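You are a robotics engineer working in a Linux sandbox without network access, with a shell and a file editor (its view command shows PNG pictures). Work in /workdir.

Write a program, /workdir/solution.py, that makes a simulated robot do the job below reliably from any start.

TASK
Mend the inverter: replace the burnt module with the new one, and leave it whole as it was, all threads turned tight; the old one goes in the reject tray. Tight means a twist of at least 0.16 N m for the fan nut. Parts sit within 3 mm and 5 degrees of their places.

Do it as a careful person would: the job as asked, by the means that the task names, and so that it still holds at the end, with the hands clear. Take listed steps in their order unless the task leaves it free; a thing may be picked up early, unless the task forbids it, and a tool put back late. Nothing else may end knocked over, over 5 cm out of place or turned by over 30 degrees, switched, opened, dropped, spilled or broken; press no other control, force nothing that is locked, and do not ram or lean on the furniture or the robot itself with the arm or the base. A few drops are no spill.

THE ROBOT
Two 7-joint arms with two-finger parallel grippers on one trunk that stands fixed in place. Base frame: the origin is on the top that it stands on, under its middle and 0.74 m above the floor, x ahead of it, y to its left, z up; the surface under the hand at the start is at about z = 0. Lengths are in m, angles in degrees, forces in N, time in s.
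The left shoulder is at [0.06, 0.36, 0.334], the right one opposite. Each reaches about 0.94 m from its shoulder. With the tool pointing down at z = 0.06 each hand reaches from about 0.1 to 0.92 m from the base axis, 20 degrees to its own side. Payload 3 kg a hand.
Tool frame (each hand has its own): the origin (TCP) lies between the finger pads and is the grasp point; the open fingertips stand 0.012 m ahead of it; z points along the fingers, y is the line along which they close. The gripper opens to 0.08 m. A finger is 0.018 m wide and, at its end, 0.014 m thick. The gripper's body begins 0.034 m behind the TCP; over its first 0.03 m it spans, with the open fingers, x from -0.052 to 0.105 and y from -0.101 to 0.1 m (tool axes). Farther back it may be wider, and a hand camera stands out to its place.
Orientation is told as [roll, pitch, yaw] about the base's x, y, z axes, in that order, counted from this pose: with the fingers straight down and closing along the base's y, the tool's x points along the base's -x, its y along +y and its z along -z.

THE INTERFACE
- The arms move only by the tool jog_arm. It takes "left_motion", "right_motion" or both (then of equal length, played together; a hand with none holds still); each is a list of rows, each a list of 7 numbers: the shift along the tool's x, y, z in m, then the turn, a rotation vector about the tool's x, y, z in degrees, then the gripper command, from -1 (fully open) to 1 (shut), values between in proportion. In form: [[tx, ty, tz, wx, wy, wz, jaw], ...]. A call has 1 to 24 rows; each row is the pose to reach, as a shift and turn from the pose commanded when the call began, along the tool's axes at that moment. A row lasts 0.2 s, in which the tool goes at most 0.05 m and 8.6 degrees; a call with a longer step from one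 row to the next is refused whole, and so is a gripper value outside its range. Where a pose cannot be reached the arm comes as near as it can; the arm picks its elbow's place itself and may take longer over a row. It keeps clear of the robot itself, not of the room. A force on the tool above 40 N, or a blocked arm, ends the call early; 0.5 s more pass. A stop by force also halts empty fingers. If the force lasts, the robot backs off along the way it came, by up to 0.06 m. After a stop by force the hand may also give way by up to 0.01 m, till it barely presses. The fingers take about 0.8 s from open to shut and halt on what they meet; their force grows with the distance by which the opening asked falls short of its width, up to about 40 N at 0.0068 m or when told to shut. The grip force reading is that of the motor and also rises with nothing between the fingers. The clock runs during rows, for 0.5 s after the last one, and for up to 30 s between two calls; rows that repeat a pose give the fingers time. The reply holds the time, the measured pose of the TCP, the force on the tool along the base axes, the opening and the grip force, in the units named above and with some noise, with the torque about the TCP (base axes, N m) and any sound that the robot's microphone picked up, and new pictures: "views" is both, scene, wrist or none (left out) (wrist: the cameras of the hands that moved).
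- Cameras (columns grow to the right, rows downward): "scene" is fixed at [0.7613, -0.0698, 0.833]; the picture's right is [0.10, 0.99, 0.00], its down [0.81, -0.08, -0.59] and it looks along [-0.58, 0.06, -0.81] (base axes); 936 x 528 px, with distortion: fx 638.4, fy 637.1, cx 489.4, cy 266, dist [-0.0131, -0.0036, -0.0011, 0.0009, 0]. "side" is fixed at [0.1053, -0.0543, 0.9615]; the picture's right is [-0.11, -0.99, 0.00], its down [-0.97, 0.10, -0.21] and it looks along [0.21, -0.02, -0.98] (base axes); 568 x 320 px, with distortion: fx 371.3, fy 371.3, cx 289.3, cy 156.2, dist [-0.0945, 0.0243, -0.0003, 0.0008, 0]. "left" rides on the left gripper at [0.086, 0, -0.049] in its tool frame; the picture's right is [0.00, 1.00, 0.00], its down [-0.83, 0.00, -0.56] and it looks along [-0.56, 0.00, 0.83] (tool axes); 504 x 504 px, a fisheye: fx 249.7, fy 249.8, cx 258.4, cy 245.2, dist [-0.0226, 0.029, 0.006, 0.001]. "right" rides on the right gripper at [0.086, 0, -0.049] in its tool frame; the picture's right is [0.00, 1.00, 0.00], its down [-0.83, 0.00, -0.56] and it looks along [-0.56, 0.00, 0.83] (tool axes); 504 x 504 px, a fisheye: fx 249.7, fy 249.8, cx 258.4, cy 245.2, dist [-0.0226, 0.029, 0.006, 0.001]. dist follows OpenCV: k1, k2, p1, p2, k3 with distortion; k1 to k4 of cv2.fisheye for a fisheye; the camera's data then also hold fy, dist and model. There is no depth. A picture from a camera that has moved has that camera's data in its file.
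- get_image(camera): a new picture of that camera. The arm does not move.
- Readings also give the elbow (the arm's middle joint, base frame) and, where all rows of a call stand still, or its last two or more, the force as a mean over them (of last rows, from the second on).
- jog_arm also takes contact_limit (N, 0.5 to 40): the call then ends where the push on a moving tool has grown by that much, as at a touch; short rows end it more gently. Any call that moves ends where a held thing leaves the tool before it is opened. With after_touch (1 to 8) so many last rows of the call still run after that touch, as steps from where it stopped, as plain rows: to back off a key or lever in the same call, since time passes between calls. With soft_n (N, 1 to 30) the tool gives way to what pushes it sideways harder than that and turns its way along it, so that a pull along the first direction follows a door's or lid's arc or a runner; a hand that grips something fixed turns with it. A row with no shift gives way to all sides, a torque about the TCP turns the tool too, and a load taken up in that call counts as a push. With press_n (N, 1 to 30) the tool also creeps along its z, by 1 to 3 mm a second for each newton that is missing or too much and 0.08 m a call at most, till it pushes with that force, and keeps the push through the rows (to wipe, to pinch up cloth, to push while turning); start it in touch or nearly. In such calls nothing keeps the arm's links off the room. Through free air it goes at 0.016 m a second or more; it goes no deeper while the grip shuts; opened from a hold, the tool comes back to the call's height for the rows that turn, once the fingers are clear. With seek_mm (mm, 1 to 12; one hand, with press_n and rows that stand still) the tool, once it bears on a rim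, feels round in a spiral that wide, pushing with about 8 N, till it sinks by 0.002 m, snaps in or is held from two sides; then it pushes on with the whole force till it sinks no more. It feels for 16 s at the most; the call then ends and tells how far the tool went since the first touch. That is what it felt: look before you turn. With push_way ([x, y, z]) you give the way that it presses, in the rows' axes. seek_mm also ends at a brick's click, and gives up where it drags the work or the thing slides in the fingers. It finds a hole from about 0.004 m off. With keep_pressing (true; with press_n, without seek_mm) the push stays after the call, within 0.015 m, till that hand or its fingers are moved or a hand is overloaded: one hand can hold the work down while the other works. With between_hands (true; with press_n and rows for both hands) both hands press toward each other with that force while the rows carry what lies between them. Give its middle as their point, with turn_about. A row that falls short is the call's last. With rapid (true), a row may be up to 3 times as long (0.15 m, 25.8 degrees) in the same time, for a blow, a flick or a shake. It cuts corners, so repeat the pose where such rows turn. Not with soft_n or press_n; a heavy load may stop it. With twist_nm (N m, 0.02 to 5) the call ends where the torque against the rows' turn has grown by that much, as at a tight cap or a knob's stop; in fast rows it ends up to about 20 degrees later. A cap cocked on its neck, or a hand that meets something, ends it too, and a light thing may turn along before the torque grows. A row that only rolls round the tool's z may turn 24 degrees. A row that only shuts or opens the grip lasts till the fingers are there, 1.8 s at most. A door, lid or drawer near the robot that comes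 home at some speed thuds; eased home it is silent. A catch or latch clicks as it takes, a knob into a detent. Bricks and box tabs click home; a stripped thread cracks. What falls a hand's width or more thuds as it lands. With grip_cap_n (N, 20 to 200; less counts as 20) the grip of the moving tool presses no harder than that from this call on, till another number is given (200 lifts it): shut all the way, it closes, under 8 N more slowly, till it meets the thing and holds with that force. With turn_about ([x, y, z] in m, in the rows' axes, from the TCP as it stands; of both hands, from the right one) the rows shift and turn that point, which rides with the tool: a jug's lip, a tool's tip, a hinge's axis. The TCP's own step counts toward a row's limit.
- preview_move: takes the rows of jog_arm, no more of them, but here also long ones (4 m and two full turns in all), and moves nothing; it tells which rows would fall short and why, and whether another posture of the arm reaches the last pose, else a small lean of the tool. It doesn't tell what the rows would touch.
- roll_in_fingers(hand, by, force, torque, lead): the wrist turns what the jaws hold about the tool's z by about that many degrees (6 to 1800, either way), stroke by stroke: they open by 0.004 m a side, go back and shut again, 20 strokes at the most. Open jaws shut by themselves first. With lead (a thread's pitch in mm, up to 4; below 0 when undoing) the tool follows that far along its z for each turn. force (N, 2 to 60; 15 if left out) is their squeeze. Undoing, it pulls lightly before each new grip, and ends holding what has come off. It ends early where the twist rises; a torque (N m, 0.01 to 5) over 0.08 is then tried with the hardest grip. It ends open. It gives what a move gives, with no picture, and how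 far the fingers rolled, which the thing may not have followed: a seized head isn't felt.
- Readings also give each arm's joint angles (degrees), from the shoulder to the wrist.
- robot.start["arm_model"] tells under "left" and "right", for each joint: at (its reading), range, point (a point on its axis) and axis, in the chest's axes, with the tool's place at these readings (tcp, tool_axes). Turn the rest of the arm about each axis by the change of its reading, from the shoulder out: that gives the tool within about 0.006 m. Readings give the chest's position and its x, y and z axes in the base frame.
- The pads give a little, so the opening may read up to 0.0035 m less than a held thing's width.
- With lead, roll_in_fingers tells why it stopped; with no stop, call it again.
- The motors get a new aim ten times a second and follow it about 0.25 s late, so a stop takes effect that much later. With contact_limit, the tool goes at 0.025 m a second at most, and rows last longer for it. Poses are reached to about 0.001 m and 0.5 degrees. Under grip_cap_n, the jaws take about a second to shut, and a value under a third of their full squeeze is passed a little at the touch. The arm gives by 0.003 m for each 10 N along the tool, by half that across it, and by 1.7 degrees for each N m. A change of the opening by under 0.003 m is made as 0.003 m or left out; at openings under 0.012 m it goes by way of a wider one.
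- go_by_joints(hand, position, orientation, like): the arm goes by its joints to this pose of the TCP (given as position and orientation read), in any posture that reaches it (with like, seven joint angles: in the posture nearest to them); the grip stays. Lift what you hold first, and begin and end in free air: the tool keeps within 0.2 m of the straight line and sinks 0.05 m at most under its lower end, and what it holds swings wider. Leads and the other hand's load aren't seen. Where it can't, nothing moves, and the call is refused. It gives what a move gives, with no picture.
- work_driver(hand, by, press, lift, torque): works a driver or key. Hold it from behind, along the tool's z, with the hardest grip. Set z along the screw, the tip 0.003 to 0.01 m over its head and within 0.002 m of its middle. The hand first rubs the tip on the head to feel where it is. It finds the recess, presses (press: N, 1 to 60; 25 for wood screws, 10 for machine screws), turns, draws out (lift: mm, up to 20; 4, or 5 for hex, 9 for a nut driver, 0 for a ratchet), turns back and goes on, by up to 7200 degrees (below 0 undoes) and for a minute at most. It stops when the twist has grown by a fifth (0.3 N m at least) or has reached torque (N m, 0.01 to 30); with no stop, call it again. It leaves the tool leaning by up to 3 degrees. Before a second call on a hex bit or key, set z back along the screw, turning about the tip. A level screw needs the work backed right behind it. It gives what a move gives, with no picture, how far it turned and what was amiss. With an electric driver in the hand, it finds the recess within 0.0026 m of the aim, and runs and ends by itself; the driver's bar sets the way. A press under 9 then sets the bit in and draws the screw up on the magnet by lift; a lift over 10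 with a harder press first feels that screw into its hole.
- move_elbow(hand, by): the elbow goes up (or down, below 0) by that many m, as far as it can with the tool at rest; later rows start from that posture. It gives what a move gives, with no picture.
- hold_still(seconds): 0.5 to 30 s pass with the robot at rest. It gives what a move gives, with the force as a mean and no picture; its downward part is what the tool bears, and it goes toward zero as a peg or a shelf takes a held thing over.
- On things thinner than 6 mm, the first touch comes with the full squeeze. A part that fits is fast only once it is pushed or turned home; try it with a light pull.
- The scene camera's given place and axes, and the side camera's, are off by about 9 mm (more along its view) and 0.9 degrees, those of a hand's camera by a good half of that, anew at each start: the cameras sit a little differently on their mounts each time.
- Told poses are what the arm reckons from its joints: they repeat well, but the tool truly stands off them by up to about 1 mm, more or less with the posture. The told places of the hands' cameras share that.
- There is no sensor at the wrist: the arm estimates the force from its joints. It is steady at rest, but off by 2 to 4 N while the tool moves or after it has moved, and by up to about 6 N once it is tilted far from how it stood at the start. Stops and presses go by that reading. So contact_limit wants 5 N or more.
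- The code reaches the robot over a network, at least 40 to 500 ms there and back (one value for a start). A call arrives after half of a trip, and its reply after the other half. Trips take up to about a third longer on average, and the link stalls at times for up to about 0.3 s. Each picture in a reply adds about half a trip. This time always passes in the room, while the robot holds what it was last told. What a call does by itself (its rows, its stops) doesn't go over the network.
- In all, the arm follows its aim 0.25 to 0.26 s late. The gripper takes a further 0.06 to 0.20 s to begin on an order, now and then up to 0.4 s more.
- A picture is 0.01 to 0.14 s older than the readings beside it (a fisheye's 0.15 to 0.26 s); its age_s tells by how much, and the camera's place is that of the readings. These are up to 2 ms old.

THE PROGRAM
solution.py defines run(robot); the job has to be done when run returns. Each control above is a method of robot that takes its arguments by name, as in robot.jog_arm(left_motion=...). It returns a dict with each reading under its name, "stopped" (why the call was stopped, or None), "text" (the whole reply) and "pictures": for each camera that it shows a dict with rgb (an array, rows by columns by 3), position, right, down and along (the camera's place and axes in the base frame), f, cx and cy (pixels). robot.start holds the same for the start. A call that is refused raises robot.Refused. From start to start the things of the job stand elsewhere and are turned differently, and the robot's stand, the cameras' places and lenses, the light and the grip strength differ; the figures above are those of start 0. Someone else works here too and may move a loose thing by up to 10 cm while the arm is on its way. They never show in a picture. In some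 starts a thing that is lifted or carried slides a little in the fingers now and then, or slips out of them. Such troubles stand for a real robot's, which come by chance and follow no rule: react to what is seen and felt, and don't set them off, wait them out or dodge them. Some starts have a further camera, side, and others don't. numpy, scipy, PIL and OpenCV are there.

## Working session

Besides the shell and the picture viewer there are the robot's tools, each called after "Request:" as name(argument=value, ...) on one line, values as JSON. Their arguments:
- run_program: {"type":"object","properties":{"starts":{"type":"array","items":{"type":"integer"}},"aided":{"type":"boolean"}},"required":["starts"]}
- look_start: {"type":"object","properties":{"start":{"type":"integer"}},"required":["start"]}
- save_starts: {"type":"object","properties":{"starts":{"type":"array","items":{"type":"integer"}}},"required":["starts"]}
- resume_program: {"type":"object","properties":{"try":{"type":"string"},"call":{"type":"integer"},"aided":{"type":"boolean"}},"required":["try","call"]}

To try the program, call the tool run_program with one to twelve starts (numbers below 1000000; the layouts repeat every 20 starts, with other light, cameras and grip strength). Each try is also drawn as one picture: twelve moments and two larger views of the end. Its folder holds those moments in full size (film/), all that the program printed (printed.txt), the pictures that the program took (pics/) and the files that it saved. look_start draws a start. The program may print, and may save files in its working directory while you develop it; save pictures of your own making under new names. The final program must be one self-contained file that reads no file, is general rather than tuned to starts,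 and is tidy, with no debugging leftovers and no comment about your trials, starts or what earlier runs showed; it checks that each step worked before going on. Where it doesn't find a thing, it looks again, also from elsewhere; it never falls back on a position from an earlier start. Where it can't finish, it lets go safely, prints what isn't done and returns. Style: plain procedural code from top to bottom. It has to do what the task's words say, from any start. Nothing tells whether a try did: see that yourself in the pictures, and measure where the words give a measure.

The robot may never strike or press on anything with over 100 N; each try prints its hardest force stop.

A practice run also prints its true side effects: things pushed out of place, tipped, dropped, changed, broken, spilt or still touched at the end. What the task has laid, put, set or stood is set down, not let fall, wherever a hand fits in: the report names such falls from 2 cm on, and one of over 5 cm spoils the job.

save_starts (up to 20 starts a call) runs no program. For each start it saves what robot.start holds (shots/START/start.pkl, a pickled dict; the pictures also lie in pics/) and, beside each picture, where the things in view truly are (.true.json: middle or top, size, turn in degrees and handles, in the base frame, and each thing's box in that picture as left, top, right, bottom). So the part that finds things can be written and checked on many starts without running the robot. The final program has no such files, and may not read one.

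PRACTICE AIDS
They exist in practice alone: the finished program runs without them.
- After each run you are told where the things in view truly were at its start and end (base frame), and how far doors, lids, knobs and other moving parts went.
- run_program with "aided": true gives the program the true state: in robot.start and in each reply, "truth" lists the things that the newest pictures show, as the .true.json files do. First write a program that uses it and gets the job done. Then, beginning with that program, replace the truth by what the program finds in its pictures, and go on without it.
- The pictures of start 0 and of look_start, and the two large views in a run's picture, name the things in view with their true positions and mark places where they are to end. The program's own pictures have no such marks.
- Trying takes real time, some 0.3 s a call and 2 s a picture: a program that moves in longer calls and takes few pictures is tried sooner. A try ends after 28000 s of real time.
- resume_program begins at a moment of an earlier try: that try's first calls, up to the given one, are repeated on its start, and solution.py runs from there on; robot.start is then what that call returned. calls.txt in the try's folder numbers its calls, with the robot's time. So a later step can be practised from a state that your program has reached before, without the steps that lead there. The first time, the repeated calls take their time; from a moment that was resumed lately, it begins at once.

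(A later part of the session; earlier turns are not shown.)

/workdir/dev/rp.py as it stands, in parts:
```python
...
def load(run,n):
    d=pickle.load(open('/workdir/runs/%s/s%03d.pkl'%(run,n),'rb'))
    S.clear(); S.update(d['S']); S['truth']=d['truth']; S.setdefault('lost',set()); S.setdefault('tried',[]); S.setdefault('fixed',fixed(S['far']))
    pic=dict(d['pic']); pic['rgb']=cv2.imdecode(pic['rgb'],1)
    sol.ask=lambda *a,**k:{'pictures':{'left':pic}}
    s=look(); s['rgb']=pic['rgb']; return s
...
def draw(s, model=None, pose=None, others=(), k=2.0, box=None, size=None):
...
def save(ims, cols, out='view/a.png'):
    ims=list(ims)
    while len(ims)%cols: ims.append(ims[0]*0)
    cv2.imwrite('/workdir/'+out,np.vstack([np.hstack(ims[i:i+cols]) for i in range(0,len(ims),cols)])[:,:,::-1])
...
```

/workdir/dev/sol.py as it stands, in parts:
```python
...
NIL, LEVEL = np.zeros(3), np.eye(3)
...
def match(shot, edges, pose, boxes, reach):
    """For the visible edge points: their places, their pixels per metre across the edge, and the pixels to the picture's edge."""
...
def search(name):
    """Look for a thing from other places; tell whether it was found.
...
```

```bash
cd /workdir; n=$(grep -n "!!" runs/027_start27/log.txt | head -1 | cut -d: -f1); sed -n "$((n-14)),$((n+135))p" runs/027_start27/log.txt | grep -v "preview \['every\|  shot\|>> choose\|<< choose" | sed "s/\[[-0-9,]*\] *$//" | cut -c1-170
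```

```text
  see new module 0.016 True [0.97, 0.97, 0.64] [210.6, -170.6, 14.9] y100.2 t11.5  0.2s
196 t417 jog n18 [201.6, -170.4, 58.3] [-2.7, -11.0, 10.7] F[1.2, 1.9, 2.2] T-0.17 w52.3 0.0 
  see new module 0.016 True [0.93, 0.93, 0.93] [211.0, -170.1, 15.2] y100.0 t11.6  0.1s
198 t418 jog n2 [201.7, -169.5, 58.3] [-2.3, -11.3, 10.1] F[1.2, 1.4, 1.8] T-0.16 w52.3 0.0 
199 t420 jog n2 [202.6, -169.9, 58.3] [-1.8, -11.5, 10.0] F[0.7, 1.5, 1.5] T-0.19 w52.3 0.1 
200 t421 jog n2 [202.5, -170.8, 58.2] [-1.8, -11.5, 10.0] F[0.9, 1.6, 1.3] T-0.17 w52.3 0.1 
201 t422 jog n4 [203.6, -169.7, 48.4] [-2.2, -11.3, 10.6] F[0.8, 1.5, 1.5] T-0.07 w52.3 0.1 
202 t425 jog n11 [208.5, -170.2, 28.7] [-2.2, -11.3, 10.1] F[-0.1, 1.7, 2.4] T-0.02 w52.3 0.0 
203 t426 jog n1 [208.5, -170.2, 28.7] [-2.2, -11.3, 10.1] F[0.1, 1.5, 2.4] T-0.01 w35.1 36.3 
204 t428 jog n6 [208.6, -170.2, 40.6] [-2.2, -11.3, 10.1] F[0.4, 1.7, 0.1] T-0.11 w35.1 36.8 
205 t430 jog n6 [208.0, -169.8, 139.8] [-2.2, -11.3, 10.1] F[1.2, 1.2, -0.5] T-0.06 w35.1 37.3 
>> line_up ['new module', '0.014', '[0.0, 0.0]', 'None']
206 t433 jog n15 [353.2, -6.5, 141.6] [0.4, -0.3, -89.8] F[0.0, 0.6, 0.0] T0.15 w0.0 21.8 [64,6,-12,144,2,30,-40] ['stopped in row 15 (left hand): the held thing left the
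!! line_up the new module has slipped out of the fingers
!! fit_part the new module has slipped out of the fingers
>> withdraw 
207 t435 jog n1 [353.1, -6.6, 141.5] [0.4, -0.3, -89.7] F[-0.3, 0.8, 0.0] T0.15 w14.0 0.0 
>> fit_part ['new module']
>> pick_up_true ['new module']
>> search ['new module']
>> examine ['new module', '[0.3533, -0.0066]']
210 t439 jog n17 [353.4, -6.6, 159.9] [0.0, -0.1, 23.5] F[1.1, 1.3, -1.8] T-0.03 w14.0 0.1 
213 t443 jog n17 [353.6, -6.8, 159.6] [-0.1, 0.1, -96.2] F[0.9, 1.4, -0.6] T-0.01 w14.0 0.1 
216 t448 jog n18 [353.2, -6.2, 160.2] [-0.1, -0.1, 143.6] F[1.3, 1.5, 0.0] T-0.1 w14.0 0.1 
<< examine [325.0, 14.0, 38.3] y0.1 t25.4 | 100.3333 44.2s
<< search True 44.2s
  found [325.0, 14.0, 38.3] y0.1 t25.4 
  grasp [323.6, 14.0, 52.2] lean -0 roll 5 wrist 8 rel -0 stance 0
219 t483 jog n18 [320.2, 14.2, 139.8] [5.4, -0.6, -89.8] F[2.4, 1.8, -0.2] T-0.02 w52.0 0.0 
  see new module 0.016 True [0.91] [325.0, 13.5, 38.9] y-0.0 t25.8  0.0s
221 t486 jog n13 [321.1, 13.7, 83.1] [5.8, -0.7, -89.9] F[1.9, 1.2, 1.9] T-0.03 w52.0 0.1 
  see new module 0.016 True [0.89] [325.4, 13.7, 39.0] y0.1 t26.1  0.0s
223 t487 jog n2 [320.9, 13.4, 82.3] [6.0, -0.3, -90.4] F[1.8, 1.1, 2.0] T-0.01 w52.0 0.0 
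224 t488 jog n2 [320.3, 14.8, 83.5] [6.0, -0.3, -89.9] F[2.1, 0.6, 1.4] T-0.07 w52.0 0.1 
225 t489 jog n2 [320.9, 13.5, 82.3] [6.5, -0.4, -89.9] F[1.8, 1.2, 1.2] T-0.1 w52.0 0.0 
226 t491 jog n4 [321.6, 14.6, 72.8] [6.0, -0.3, -89.9] F[2.1, 1.0, 1.8] T-0.04 w52.0 0.1 
227 t494 jog n12 [324.3, 13.3, 53.1] [6.0, -0.3, -89.9] F[2.9, -0.1, 1.8] T0.21 w52.0 0.0 
228 t495 jog n1 [324.2, 13.4, 53.0] [6.0, -0.3, -90.0] F[2.7, 0.0, 2.0] T0.19 w36.4 37.5 
229 t497 jog n6 [323.6, 13.8, 64.6] [6.0, -0.3, -89.9] F[1.7, -0.5, -0.4] T-0.07 w36.4 37.2 
230 t499 jog n5 [323.8, 13.9, 140.8] [6.0, -0.3, -89.9] F[1.6, -0.3, -1.2] T-0.06 w36.4 37.3 
>> line_up ['new module', '0.014', '[0.0, 0.0]', 'None']
231 t500 jog n3 [353.2, -6.6, 139.5] [0.3, -0.3, -90.1] F[0.7, 1.9, -0.2] T-0.01 w36.4 37.3 
  inhand new module True [0.52, 0.51, 0.49, 0.49] slide [0.4, -0.4, -0.1] [-0.4, -5.8, -0.7] [353.6, -7.1, 125.4] y-0.8 t6.1 
  see chassis 0.016 True [0.9, 0.9, 0.9] [353.3, -6.3, 0.4] y-0.0 t0.1  1.7s
233 t506 jog n17 [355.1, -5.1, 63.7] [-5.7, 0.3, -89.3] F[2.0, -0.9, -1.6] T-0.07 w36.4 37.1 
234 t507 jog n2 [353.8, -6.2, 63.9] [-5.7, 0.3, -89.3] F[2.2, -0.5, -1.4] T-0.06 w36.4 36.9 
235 t508 jog n2 [354.9, -6.3, 63.1] [-6.2, 0.5, -89.3] F[1.3, -0.4, -1.4] T-0.09 w36.4 37.3 
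236 t509 jog n2 [353.5, -5.3, 63.6] [-5.7, 0.3, -89.3] F[1.0, -0.1, -1.8] T-0.04 w36.4 36.2 
  inhand new module True [0.91, 0.91, 0.91, 0.91] slide [0.7, -0.0, 0.5] [-0.2, -10.7, -0.3] [352.9, -5.3, 50.0] y0.4 t5.0 
!! line_up the new module has shifted in the fingers
!! fit_part the new module has shifted in the fingers
>> withdraw 
238 t514 jog n17 [353.7, -4.9, 139.7] [-5.7, 0.3, -89.3] F[0.0, 0.9, -1.3] T-0.18 w36.4 36.7 
>> lay_aside 
>> free_spot ['new module']
<< free_spot [440.0, 140.0, 18.0] y0.0 t0.0 1.9s
240 t517 jog n6 [391.6, 57.4, 140.2] [-7.8, 0.0, -89.7] F[1.4, 1.3, -0.9] T0.03 w0.0 25.7 [42,6,0,143,9,37,-56] ['stopped in row 3 (left hand): the held thing left the to
!! lay_aside the new module has slipped out of the fingers
!! withdraw the new module has slipped out of the fingers
>> withdraw 
241 t518 jog n1 [391.7, 57.6, 140.0] [-7.8, 0.1, -89.7] F[0.9, 2.0, -0.8] T0.06 w14.0 0.1 
>> fit_part ['new module']
>> pick_up_true ['new module']
>> search ['new module']
>> examine ['new module', '[0.3905, 0.0573]']
244 t522 jog n17 [390.7, 57.6, 159.9] [0.1, 0.0, 152.6] F[2.2, 0.7, -1.9] T-0.04 w14.0 0.0 
247 t526 jog n17 [390.3, 56.7, 160.4] [0.1, -0.1, -87.7] F[1.0, 1.1, 2.2] T-0.04 w14.0 0.0 
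250 t531 jog n18 [390.6, 57.6, 160.2] [0.0, 0.0, 32.6] F[1.5, 1.6, 0.7] T-0.16 w14.0 0.0 
<< examine [349.8, 113.2, 25.6] y82.3 t165.0 | 13.3333 38.4s
>> examine ['new module', '[0.375, 0.06]']
253 t562 jog n2 [375.0, 60.1, 160.1] [0.0, 0.0, 31.6] F[2.7, 1.7, -0.4] T-0.16 w14.0 0.1 
256 t567 jog n18 [375.0, 59.6, 159.4] [-0.1, 0.2, -88.8] F[2.4, 2.1, 0.1] T-0.07 w14.0 0.0 
259 t572 jog n17 [375.2, 60.4, 160.0] [-0.1, 0.0, 151.4] F[1.8, 0.2, 0.6] T-0.12 w14.0 0.0 
<< examine [358.4, 83.4, 71.1] y88.8 t110.5 | 22.0 39.8s
>> examine ['new module', '[0.495, 0.06]']
262 t603 jog n3 [444.8, 60.4, 160.0] [0.2, -0.1, 156.9] F[0.6, -0.7, -0.2] T-0.06 w14.0 0.1 
265 t608 jog n18 [444.4, 59.4, 159.8] [0.2, -0.2, -82.8] F[1.7, -0.4, 0.1] T0.01 w14.0 0.0 
268 t612 jog n17 [445.4, 59.7, 160.2] [0.0, -0.1, 37.0] F[0.9, 1.0, 0.7] T-0.04 w14.0 0.2 
<< examine [462.5, 10.3, 103.9] y0.7 t134.7 | 13.3333 42.3s
>> examine ['new module', '[0.375, -0.06]']
271 t644 jog n5 [374.7, -60.2, 160.7] [0.0, 0.1, 22.0] F[1.4, 0.8, 0.0] T0.15 w14.0 0.2 
274 t649 jog n18 [375.8, -59.5, 159.9] [0.0, 0.3, -98.1] F[3.0, 1.8, -0.3] T-0.1 w14.0 0.1 
277 t654 jog n18 [374.9, -60.0, 159.6] [0.4, 0.2, 141.9] F[1.0, 1.4, -0.7] T-0.04 w14.0 0.0 
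<< examine [322.8, -70.1, 19.0] y-90.7 t164.9 | 18.3333 42.0s
>> examine ['new module', '[0.3228, -0.0701, 0.019]']
280 t685 jog n3 [322.9, -69.8, 160.1] [-0.1, 0.1, 136.5] F[3.1, 2.2, -0.5] T-0.01 w14.0 0.1 
283 t690 jog n17 [322.8, -70.3, 159.9] [-0.1, 0.2, -103.7] F[3.0, 0.1, 1.2] T-0.15 w14.0 0.0 
286 t694 jog n18 [323.0, -69.7, 159.7] [-0.1, 0.1, 16.5] F[1.2, 0.0, 0.9] T0.0 w14.0 0.0 
<< examine [313.2, -10.3, 25.1] y3.5 t135.5 | 16.6667 33.5s
>> examine ['new module', '[0.375, 0.18]']
289 t727 jog n9 [374.9, 179.3, 160.8] [0.0, -0.1, 44.9] F[0.8, 0.0, -0.2] T0.07 w14.0 0.1 
292 t731 jog n17 [375.0, 179.8, 160.3] [0.0, -0.1, -74.3] F[1.4, 0.7, -0.8] T0.0 w14.0 0.0 
295 t736 jog n18 [375.0, 179.9, 159.6] [-0.1, 0.0, 165.0] F[0.7, 1.5, -0.5] T-0.11 w14.0 0.1 
<< examine [347.6, 229.2, 37.7] y0.1 t151.5 | 39.3333 46.5s
>> examine ['new module', '[0.3476, 0.2292, 0.0377]']
297 t767 jog n2 [375.1, 180.8, 180.3] [-0.1, 0.0, 165.1] F[1.4, 0.6, -0.9] T-0.01 w14.0 0.0 
298 t769 go_ n0 [375.3, 179.7, 179.9] [-0.2, -0.1, 165.2] F[0.8, 2.0, 1.7] T-0.05 w14.0 0.0 
```

```bash
cd /workdir; n=$(grep -n "!!" runs/027_start28/log.txt | head -1 | cut -d: -f1); sed -n "$((n-22)),$((n+30))p" runs/027_start28/log.txt | grep -v "preview \['every\|  shot\|>> choose\|<< choose" | sed "s/\[[-0-9,]*\] *$//" | cut -c1-170; echo; grep "examine\|!!\|  grasp \|see new\|found" runs/027_start21/log.txt | sed -n 1,60p | cut -c1-130
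```

```text
  see chassis 0.016 True [0.89, 0.89, 0.89] [254.0, 45.8, 0.2] y0.1 t0.0  1.0s
  see fan bracket 0.016 True [0.93, 0.93, 0.93] [254.3, 45.5, 84.1] y0.0 t0.2  0.3s
>> run_down ['left nut']
>> start_nut ['left nut']
>> pick_up_true ['left nut']
  grasp [249.7, -111.5, 21.5] lean -0 roll 0 wrist -22 rel -0 stance 0
272 t592 jog n7 [250.4, -111.7, 139.8] [-0.1, 0.0, -134.8] F[0.0, 1.3, 0.0] T-0.03 w34.5 0.1 
  see left nut 0.016 True [0.9, 0.9, 0.9] [250.0, -111.3, 13.9] y-44.6 t0.2  0.1s
274 t597 jog n19 [250.5, -111.0, 51.9] [-0.1, 0.0, -134.7] F[-0.6, 1.6, 0.7] T0.01 w34.5 0.0 
  see left nut 0.016 True [1.0, 0.98, 0.2] [250.2, -111.1, 15.0] y-45.0 t0.1  0.1s
276 t599 jog n2 [249.4, -111.2, 52.0] [-0.1, 0.0, -134.7] F[-0.9, 1.2, 0.3] T-0.05 w34.5 0.1 
277 t600 jog n2 [250.8, -111.0, 53.2] [0.4, 0.0, -135.0] F[0.8, 0.4, -1.5] T-0.16 w34.5 0.0 
278 t601 jog n2 [250.0, -111.3, 52.1] [-0.1, 0.0, -135.1] F[0.0, 0.9, 0.6] T-0.16 w34.5 0.1 
279 t603 jog n4 [250.1, -110.9, 42.5] [-0.1, 0.0, -135.1] F[-1.1, 1.1, 1.6] T-0.04 w34.5 0.2 
280 t606 jog n12 [250.4, -111.0, 24.6] [-0.2, -0.1, -135.1] F[0.6, 2.4, 5.5] T0.02 w34.5 1.4 
281 t607 jog n1 [250.2, -111.0, 24.6] [-0.1, -0.3, -134.9] F[-0.4, 1.4, 0.6] T-0.14 w22.2 30.3 [57,29,9,133,-13,18,-58] ['stops so far: 1, the hardest at 40 N', 'stopped 
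!! pick_up_true stopped in row 1 (left hand): the force on the tool passed its limit at 40 N (the readings are from after the stop); the commanded pose is now the measure
!! start_nut stopped in row 1 (left hand): the force on the tool passed its limit at 40 N (the readings are from after the stop); the commanded pose is now the measured o
!! run_down stopped in row 1 (left hand): the force on the tool passed its limit at 40 N (the readings are from after the stop); the commanded pose is now the measured on
>> withdraw 
282 t608 jog n1 [250.2, -111.0, 24.6] [-0.1, -0.2, -134.9] F[-0.6, 0.9, -0.7] T-0.15 w36.3 0.0 [57,29,9,133,-13,18,-58] ['stops so far: 1, the hardest at 40 N']
283 t610 jog n4 [249.4, -111.1, 44.5] [-0.1, -0.2, -134.9] F[0.1, 1.6, 0.5] T-0.06 w36.3 0.1 [56,26,10,134,-12,21,-58] ['stops so far: 1, the hardest at 40 N']
284 t612 jog n6 [249.5, -111.0, 139.7] [-0.1, -0.3, -134.9] F[-0.5, 1.2, -0.7] T-0.07 w36.3 0.0 [52,12,16,136,-5,32,-63] ['stops so far: 1, the hardest at 40 N']
>> run_down ['left nut']
>> start_nut ['left nut']
>> pick_up_true ['left nut']
>> search ['left nut']
>> examine ['left nut', '[0.2502, -0.1111]']
287 t616 jog n15 [250.3, -110.8, 160.1] [-0.2, 0.1, 126.8] F[-0.9, 1.2, -0.3] T-0.07 w36.3 0.1 [38,10,29,136,-9,36,-159] ['stops so far: 1, the hardest at 40 N']
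290 t622 jog n18 [250.2, -110.9, 159.9] [-0.2, -0.2, -112.8] F[-0.3, 0.6, -1.1] T-0.04 w36.3 0.1 [53,9,15,136,-4,35,-42] ['stops so far: 1, the hardest at 40 N']
293 t627 jog n17 [250.0, -111.0, 160.0] [-0.1, -0.3, 6.9] F[-0.9, 1.4, -0.9] T-0.01 w36.3 0.1 [63,9,5,136,-2,35,76] ['stops so far: 1, the hardest at 40 N']
<< examine [250.1, -110.6, 15.0] y-49.3 t1.0 | 81.0 15.5s
<< search True 15.5s
  found [250.1, -110.6, 15.0] y-49.3 t1.0 
  grasp [250.2, -110.7, 22.5] lean -0 roll -1 wrist -26 rel -0 stance 0
296 t648 jog n21 [250.1, -111.2, 140.6] [-0.2, 0.2, -139.4] F[-0.4, 1.0, 1.6] T-0.13 w36.3 0.2 [48,12,19,136,-8,33,-66] ['stops so far: 1, the hardest at 40 N']

  see new module 0.4 True [1.0, 1.0, 1.0, 1.0] [250.3, -41.7, 20.5] y9.3 t3.1  3.4s
  see new module 0.016 True [0.93, 0.93, 0.71] [250.6, -41.5, 19.8] y10.4 t1.2  0.1s
  see new module 0.016 True [0.88, 0.86, 0.6] [248.8, -41.8, 19.6] y4.5 t5.3  0.1s
  grasp [248.8, -41.1, 33.6] lean -0 roll -3 wrist 114 rel -4 stance 0
  see new module 0.016 True [0.97, 0.97, 0.55] [250.8, -41.5, 18.6] y10.5 t0.5  0.3s
  see new module 0.016 True [0.84, 0.84, 0.5] [251.6, -41.1, 18.5] y10.5 t0.6  0.2s
  see new module 0.016 True [1.0, 1.0, 0.53] [369.5, -210.5, 18.0] y-45.0 t0.1  0.2s
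  grasp [369.4, -210.5, 32.0] lean 0 roll 0 wrist -28 rel -0 stance 0
  see new module 0.016 True [0.97, 0.97, 0.97] [368.9, -210.6, 18.7] y-44.9 t0.4  0.2s
  see new module 0.016 True [0.92, 0.91, 0.88] [369.1, -210.6, 18.8] y-45.1 t0.3  0.2s
!! pick_up_true the new module has slipped out of the fingers
!! fit_part the new module has slipped out of the fingers
>> examine ['new module', '[0.369, -0.2104]']
<< examine [368.5, -210.4, 18.4] y135.0 t1.0 | 132.0 46.0s
  found [368.5, -210.4, 18.4] y135.0 t1.0 
  grasp [368.7, -210.5, 32.4] lean 0 roll 1 wrist 152 rel -0 stance 0
  see new module 0.016 True [1.0, 1.0, 0.61] [368.8, -210.2, 18.3] y134.9 t0.3  0.2s
  see new module 0.016 True [1.0, 1.0, 0.43] [369.4, -209.6, 18.4] y135.1 t0.4  0.2s
!! pick_up_true the new module has slipped out of the fingers
!! fit_part the new module has slipped out of the fingers
>> examine ['new module', '[0.3692, -0.2089]']
<< examine [415.0, -232.8, 26.2] y157.6 t143.8 | 55.0 42.6s
>> examine ['new module', '[0.415, -0.2328, 0.0262]']
<< examine [415.1, -233.1, 26.3] y154.9 t144.0 | 58.0 41.6s
  found [415.1, -233.1, 26.3] y154.9 t144.0 
  grasp [421.0, -236.0, 38.6] lean -28 roll -0 wrist -102 rel 116 stance 68
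  see new module 0.016 True [0.76, 0.76, 0.76, 0.43] [413.9, -232.7, 25.8] y153.9 t144.2  0.1s
  see new module 0.016 True [0.63, 0.61, 0.61, 0.39] [414.2, -232.9, 26.2] y153.9 t143.4  0.2s
>> examine ['new module', '[0.4599, 0.2299]']
<< examine [459.6, 222.0, 25.8] y90.0 t89.0 | 75.0 41.9s
  found [459.6, 222.0, 25.8] y90.0 t89.0 
  grasp [459.5, 211.6, 41.1] lean 48 roll 0 wrist -25 rel -41 stance 13
  see new module 0.016 True [0.85, 0.61, 0.61, 0.42] [458.4, 222.8, 28.7] y-92.8 t101.2  0.2s
  grasp [458.9, 212.4, 41.1] lean 48 roll -3 wrist -26 rel -53 stance 25
  see new module 0.016 True [0.85] [458.6, 222.8, 30.1] y-93.3 t101.8  0.0s
  see new module 0.016 True [0.83] [460.1, 224.7, 28.6] y-86.9 t103.8  0.0s
  grasp [459.3, 217.7, 40.7] lean 30 roll 3 wrist -25 rel -74 stance 46
  see new module 0.016 True [0.76, 0.65, 0.65, 0.59] [460.6, 223.4, 25.0] y-85.2 t84.6  0.1s
  grasp [459.9, 216.4, 37.1] lean 30 roll 4 wrist -23 rel -55 stance 27
  see new module 0.016 True [0.94, 0.76, 0.74, 0.74] [460.4, 223.4, 23.6] y-85.5 t85.5  0.1s
  see new module 0.016 True [0.65, 0.63, 0.59, 0.39] [460.0, 223.8, 25.1] y-86.8 t84.8  0.2s
>> examine ['new module', '[0.3596, -0.2392]']
<< examine [351.7, -239.5, 18.7] y-0.5 t0.2 | 127.0 58.4s
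  found [351.7, -239.5, 18.7] y-0.5 t0.2 
  grasp [351.7, -239.5, 32.7] lean -0 roll 0 wrist 19 rel -0 stance 0
  see new module 0.016 True [0.84, 0.78, 0.78] [350.9, -238.5, 21.2] y-0.9 t8.4  0.3s
  see new module 0.016 True [0.86, 0.86, 0.42] [352.3, -239.8, 18.7] y-0.2 t0.7  0.2s
  grasp [352.4, -239.6, 32.7] lean -1 roll -0 wrist 19 rel -0 stance 0
  see new module 0.016 True [0.87, 0.79, 0.79] [350.7, -238.5, 20.8] y-0.8 t8.3  0.7s
  see new module 0.016 True [0.88, 0.88, 0.38] [352.2, -239.7, 18.7] y-0.3 t0.6  0.4s
  grasp [352.3, -239.6, 32.7] lean -1 roll -0 wrist 19 rel -0 stance 0
  see new module 0.016 True [0.89, 0.82, 0.8] [350.8, -238.5, 21.0] y-0.7 t7.9  0.5s
  see new module 0.016 True [0.88, 0.88, 0.41] [352.3, -239.5, 18.6] y-0.2 t0.8  0.5s
  grasp [352.5, -239.4, 32.6] lean -1 roll -1 wrist 19 rel -0 stance 0
  see new module 0.016 True [0.89, 0.82, 0.8] [350.9, -238.3, 21.2] y-0.7 t8.0  0.8s
  see new module 0.016 True [0.87, 0.87, 0.41] [352.2, -239.9, 18.7] y-0.3 t0.7  0.3s
  grasp [352.3, -239.8, 32.7] lean -0 roll -0 wrist 19 rel -0 stance 0
  see new module 0.016 True [0.87, 0.83, 0.83] [351.0, -238.5, 20.6] y-0.7 t8.1  0.2s
  see new module 0.016 True [0.84, 0.83, 0.42] [352.3, -239.8, 18.6] y-0.2 t0.7  0.7s
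!! pick_up_true the new module does not stay in its place
```

```bash
cd /workdir/dev; grep -n "  shot\|examine" ../runs/027_start27/log.txt | grep -A4 "0.3905" | head -6; grep "<< examine\|!!\|found\|see new" ../runs/027_start27/log.txt | sed -n 22,62p | cut -c1-120; cat > t21.py <<'EOF'
from rp import *
import re
L=open('../runs/027_start27/log.txt').read(); n=int(re.search(r"0\.3905, 0\.0573.*?shot (\d+)",L,re.S)[1]); print(n)
ims=[]
for k in range(3):
    s=load('027_start27',n+k); ims.append(draw(s,None,(np.array([.361,.039,.047]),LEVEL),k=2.4,size=250))
save(ims,3)
EOF
python3 t21.py
```

```text
376:>> examine ['new module', '[0.3905, 0.0573]']
379:  shot 37
382:  shot 38
385:  shot 39
386:<< examine [349.8, 113.2, 25.6] y82.3 t165.0 | 13.3333 38.4s
  found [353.2, 230.8, 37.3] y0.1 t151.5 
  see new module 0.016 True [0.78, 0.57, 0.54, 0.51] [358.8, 230.0, 43.2] y179.5 t137.8  0.4s
  see new module 0.016 True [0.78, 0.78, 0.66, 0.65] [357.6, 231.1, 42.0] y-179.4 t139.0  0.2s
  see new module 0.016 False [0.29, 0.28, 0.28, 0.25]   0.4s
  see new module 0.14 False [0.29, 0.28, 0.28, 0.25]   0.3s
<< examine [347.7, 212.3, 37.7] y0.4 t151.7 | 38.3333 58.4s
  found [347.7, 212.3, 37.7] y0.4 t151.7 
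  see new module 0.016 True [0.72, 0.57, 0.54, 0.54] [354.2, 210.9, 43.9] y-179.7 t137.3  0.2s
  see new module 0.016 True [0.75, 0.72, 0.61, 0.3] [351.8, 212.8, 40.9] y179.7 t137.4  0.1s
  see new module 0.016 False [0.26, 0.21, 0.21, 0.19]   0.1s
  see new module 0.14 False [0.26, 0.21, 0.21, 0.19]   0.1s
<< examine [347.7, 231.4, 37.5] y-0.3 t151.6 | 39.0 40.0s
  found [347.7, 231.4, 37.5] y-0.3 t151.6 
  see new module 0.016 True [0.75, 0.59, 0.57, 0.33] [354.4, 230.1, 43.7] y179.3 t136.4  0.1s
!! pick_up_true the new module does not stay in its place
!! fit_part the new module does not stay in its place
<< examine [347.7, 232.8, 37.7] y2.6 t151.6 | 37.3333 45.4s
  found [347.7, 232.8, 37.7] y2.6 t151.6 
  see new module 0.016 True [0.78, 0.64, 0.63, 0.61] [354.6, 230.7, 44.2] y-177.9 t136.9  0.1s
  see new module 0.016 True [0.78, 0.75, 0.67, 0.38] [352.1, 230.2, 41.2] y179.9 t137.5  0.1s
  see new module 0.016 False [0.44, 0.31, 0.3, 0.28]   0.3s
  see new module 0.14 False [0.44, 0.31, 0.3, 0.28]   0.4s
<< examine [353.1, 234.5, 37.5] y4.4 t151.6 | 35.6667 57.2s
<< examine [352.5, 153.2, 38.9] y-1.6 t150.1 | 39.3333 53.1s
  found [352.5, 153.2, 38.9] y-1.6 t150.1 
  see new module 0.016 True [0.85, 0.61, 0.59, 0.57] [347.1, 154.5, 45.1] y1.7 t133.4  0.1s
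  see new module 0.016 True [0.83] [347.6, 154.6, 43.8] y2.4 t134.4  0.0s
  see new module 0.016 False [0.34, 0.3, 0.26, 0.22]   0.1s
  see new module 0.14 False [0.34, 0.3, 0.26, 0.22]   0.1s
<< examine [353.3, 146.3, 43.9] y-0.2 t135.6 | 26.3333 50.1s
<< examine [352.7, 229.5, 38.3] y-2.2 t151.9 | 39.3333 48.9s
<< examine [347.8, 231.9, 37.6] y4.7 t151.7 | 39.3333 36.0s
  found [347.8, 231.9, 37.6] y4.7 t151.7 
  see new module 0.016 True [0.75, 0.71, 0.57, 0.5] [353.4, 231.4, 43.1] y-176.6 t136.7  0.1s
!! pick_up_true the new module does not stay in its place
!! fit_part the new module does not stay in its place
<< examine [347.7, 232.5, 37.7] y-0.5 t151.7 | 42.3333 30.1s
  found [347.7, 232.5, 37.7] y-0.5 t151.7 
  see new module 0.016 True [0.75, 0.59, 0.5, 0.47] [341.7, 234.5, 32.7] y-179.7 t141.1  0.1s
  see new module 0.016 True [0.75, 0.44, 0.38, 0.34] [342.6, 234.7, 33.0] y-179.2 t139.9  0.1s
  see new module 0.016 False [0.38, 0.28, 0.25, 0.21]   0.1s
37
```

View /workdir/view/a.png

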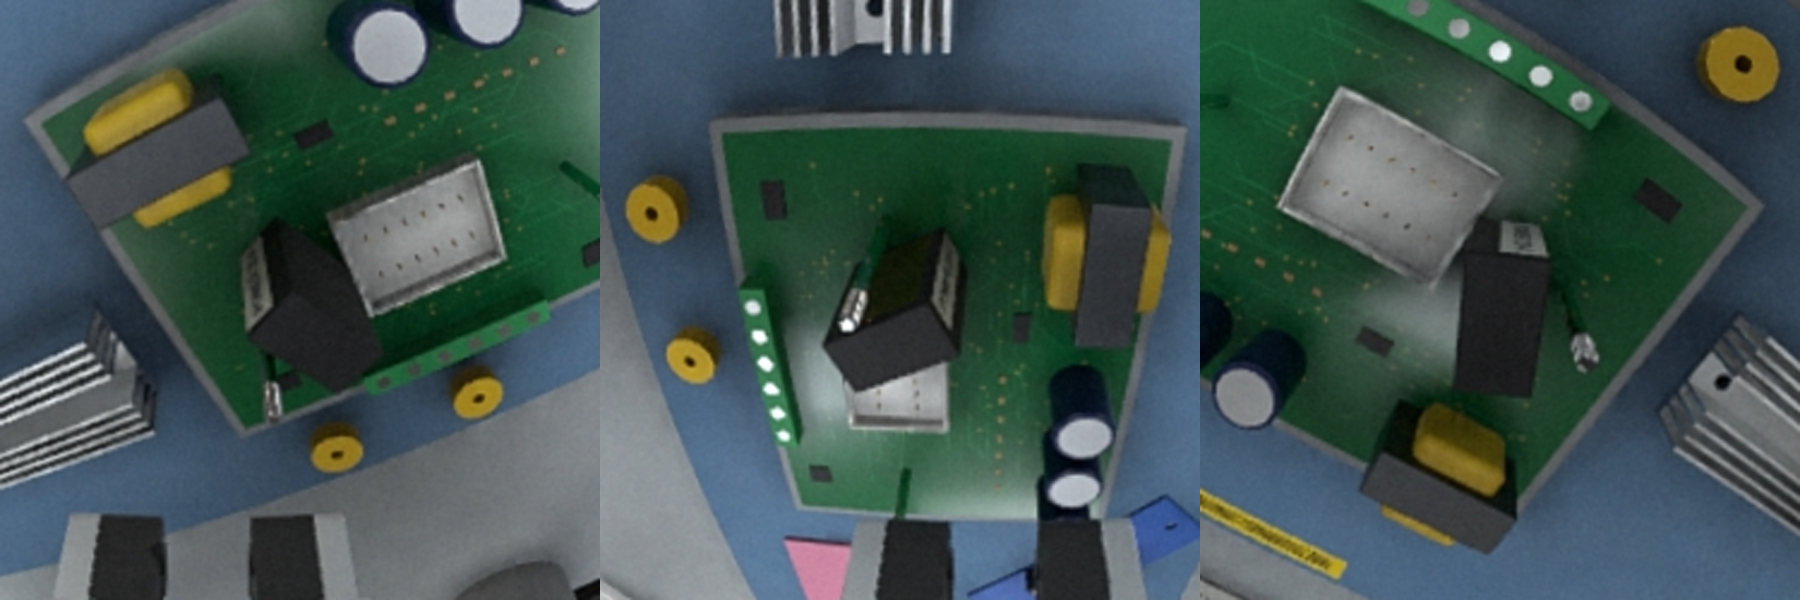

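```bash
cd /workdir; python3 - <<'EOF'
import re,collections
for st in (20,25):
    T=collections.Counter(); N=collections.Counter()
    for l in open(f'runs/027_start{st}/log.txt'):
        m=re.match(r'  see (.*?) (0\.\d+) .* ([\d.]+)s$',l) 
        if m: T[m[1]+m[2]]+=float(m[3]); N[m[1]+m[2]]+=1
        m=re.match(r'<< (\w+) .* ([\d.]+)s$',l)
        if m: T[m[1]]+=float(m[2]); N[m[1]]+=1
    print([(k,N[k],round(v)) for k,v in T.most_common(8)])
EOF
grep -h "see chassis 0.016" runs/027_start*/log.txt | awk '{print $5}' | tr -d '[,' | sort | uniq -c | head -12; grep -n "6:9\|9:12\|zeros(15)\|(9, 12, 15)\|cv2.split\|-Y, 0.005\|'image'" dev/sol.py | cut -c1-120
```

```text
[('chassis0.016', 53, 96), ('stalls', 8, 38), ('free_spot', 14, 9), ('new module0.4', 1, 5), ('reject tray0.4', 1, 3), ('fan bracket0.008', 3, 2), ('fan bracket0.016', 5, 2), ('right nut0.008', 14, 2)]
[('chassis0.016', 53, 91), ('stalls', 8, 33), ('free_spot', 12, 10), ('reject tray0.4', 1, 4), ('new module0.4', 1, 3), ('heat sink0.016', 4, 2), ('left nut0.008', 14, 2), ('choose_grasp', 5, 2)]
      1 0.7
      1 0.77
      3 0.79
      2 0.8
      6 0.81
      6 0.82
      9 0.83
     12 0.84
     15 0.85
     23 0.86
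     25 0.87
     40 0.88
178:                              + [frame(x, y, 0.0226, a, b, -Y, 0.005) for x, y, a, b in CHIPS]
252:    face, away, lit = (edges[:, k:k + 3] @ R.T for k in (9, 12, 15))
270:    profile = sum(sample(shot['image'], (uv + k * tangent)[:, None] + across[:, None] * normal[:, None]) for k in (-
271:    step = np.einsum('nsc,nc->ns', profile[:, 2:] - profile[:, :-2], edges[seen, 6:9])
308:    return sample(shot['image'], uv), in_view(shot, uv)
327:    amount = np.minimum(model['edges'][shown, 9:12] @ R.T @ sight / np.linalg.norm(sight), 0.6).sum()
329:    points, along, colours = model['edges'][shown, :3] @ R.T, model['edges'][shown, 3:6] @ R.T, model['edges'][shown
338:    colours, kinds = np.unique(edges[:, 6:9] * np.sign(edges[:, 6:9].sum(1, keepdims=True)), axis=0, return_inverse=
533:    return {'image': cv2.GaussianBlur(picture['rgb'].astype(np.float32), (0, 0), 0.7), 'eye': hand()[0] + hand()[1] 
693:    return {'edges': np.vstack([model['edges'] + np.r_[offset, np.zeros(15)] for model, offset in parts if model is 
730:    red, green, blue = cv2.split(view + 1)
```

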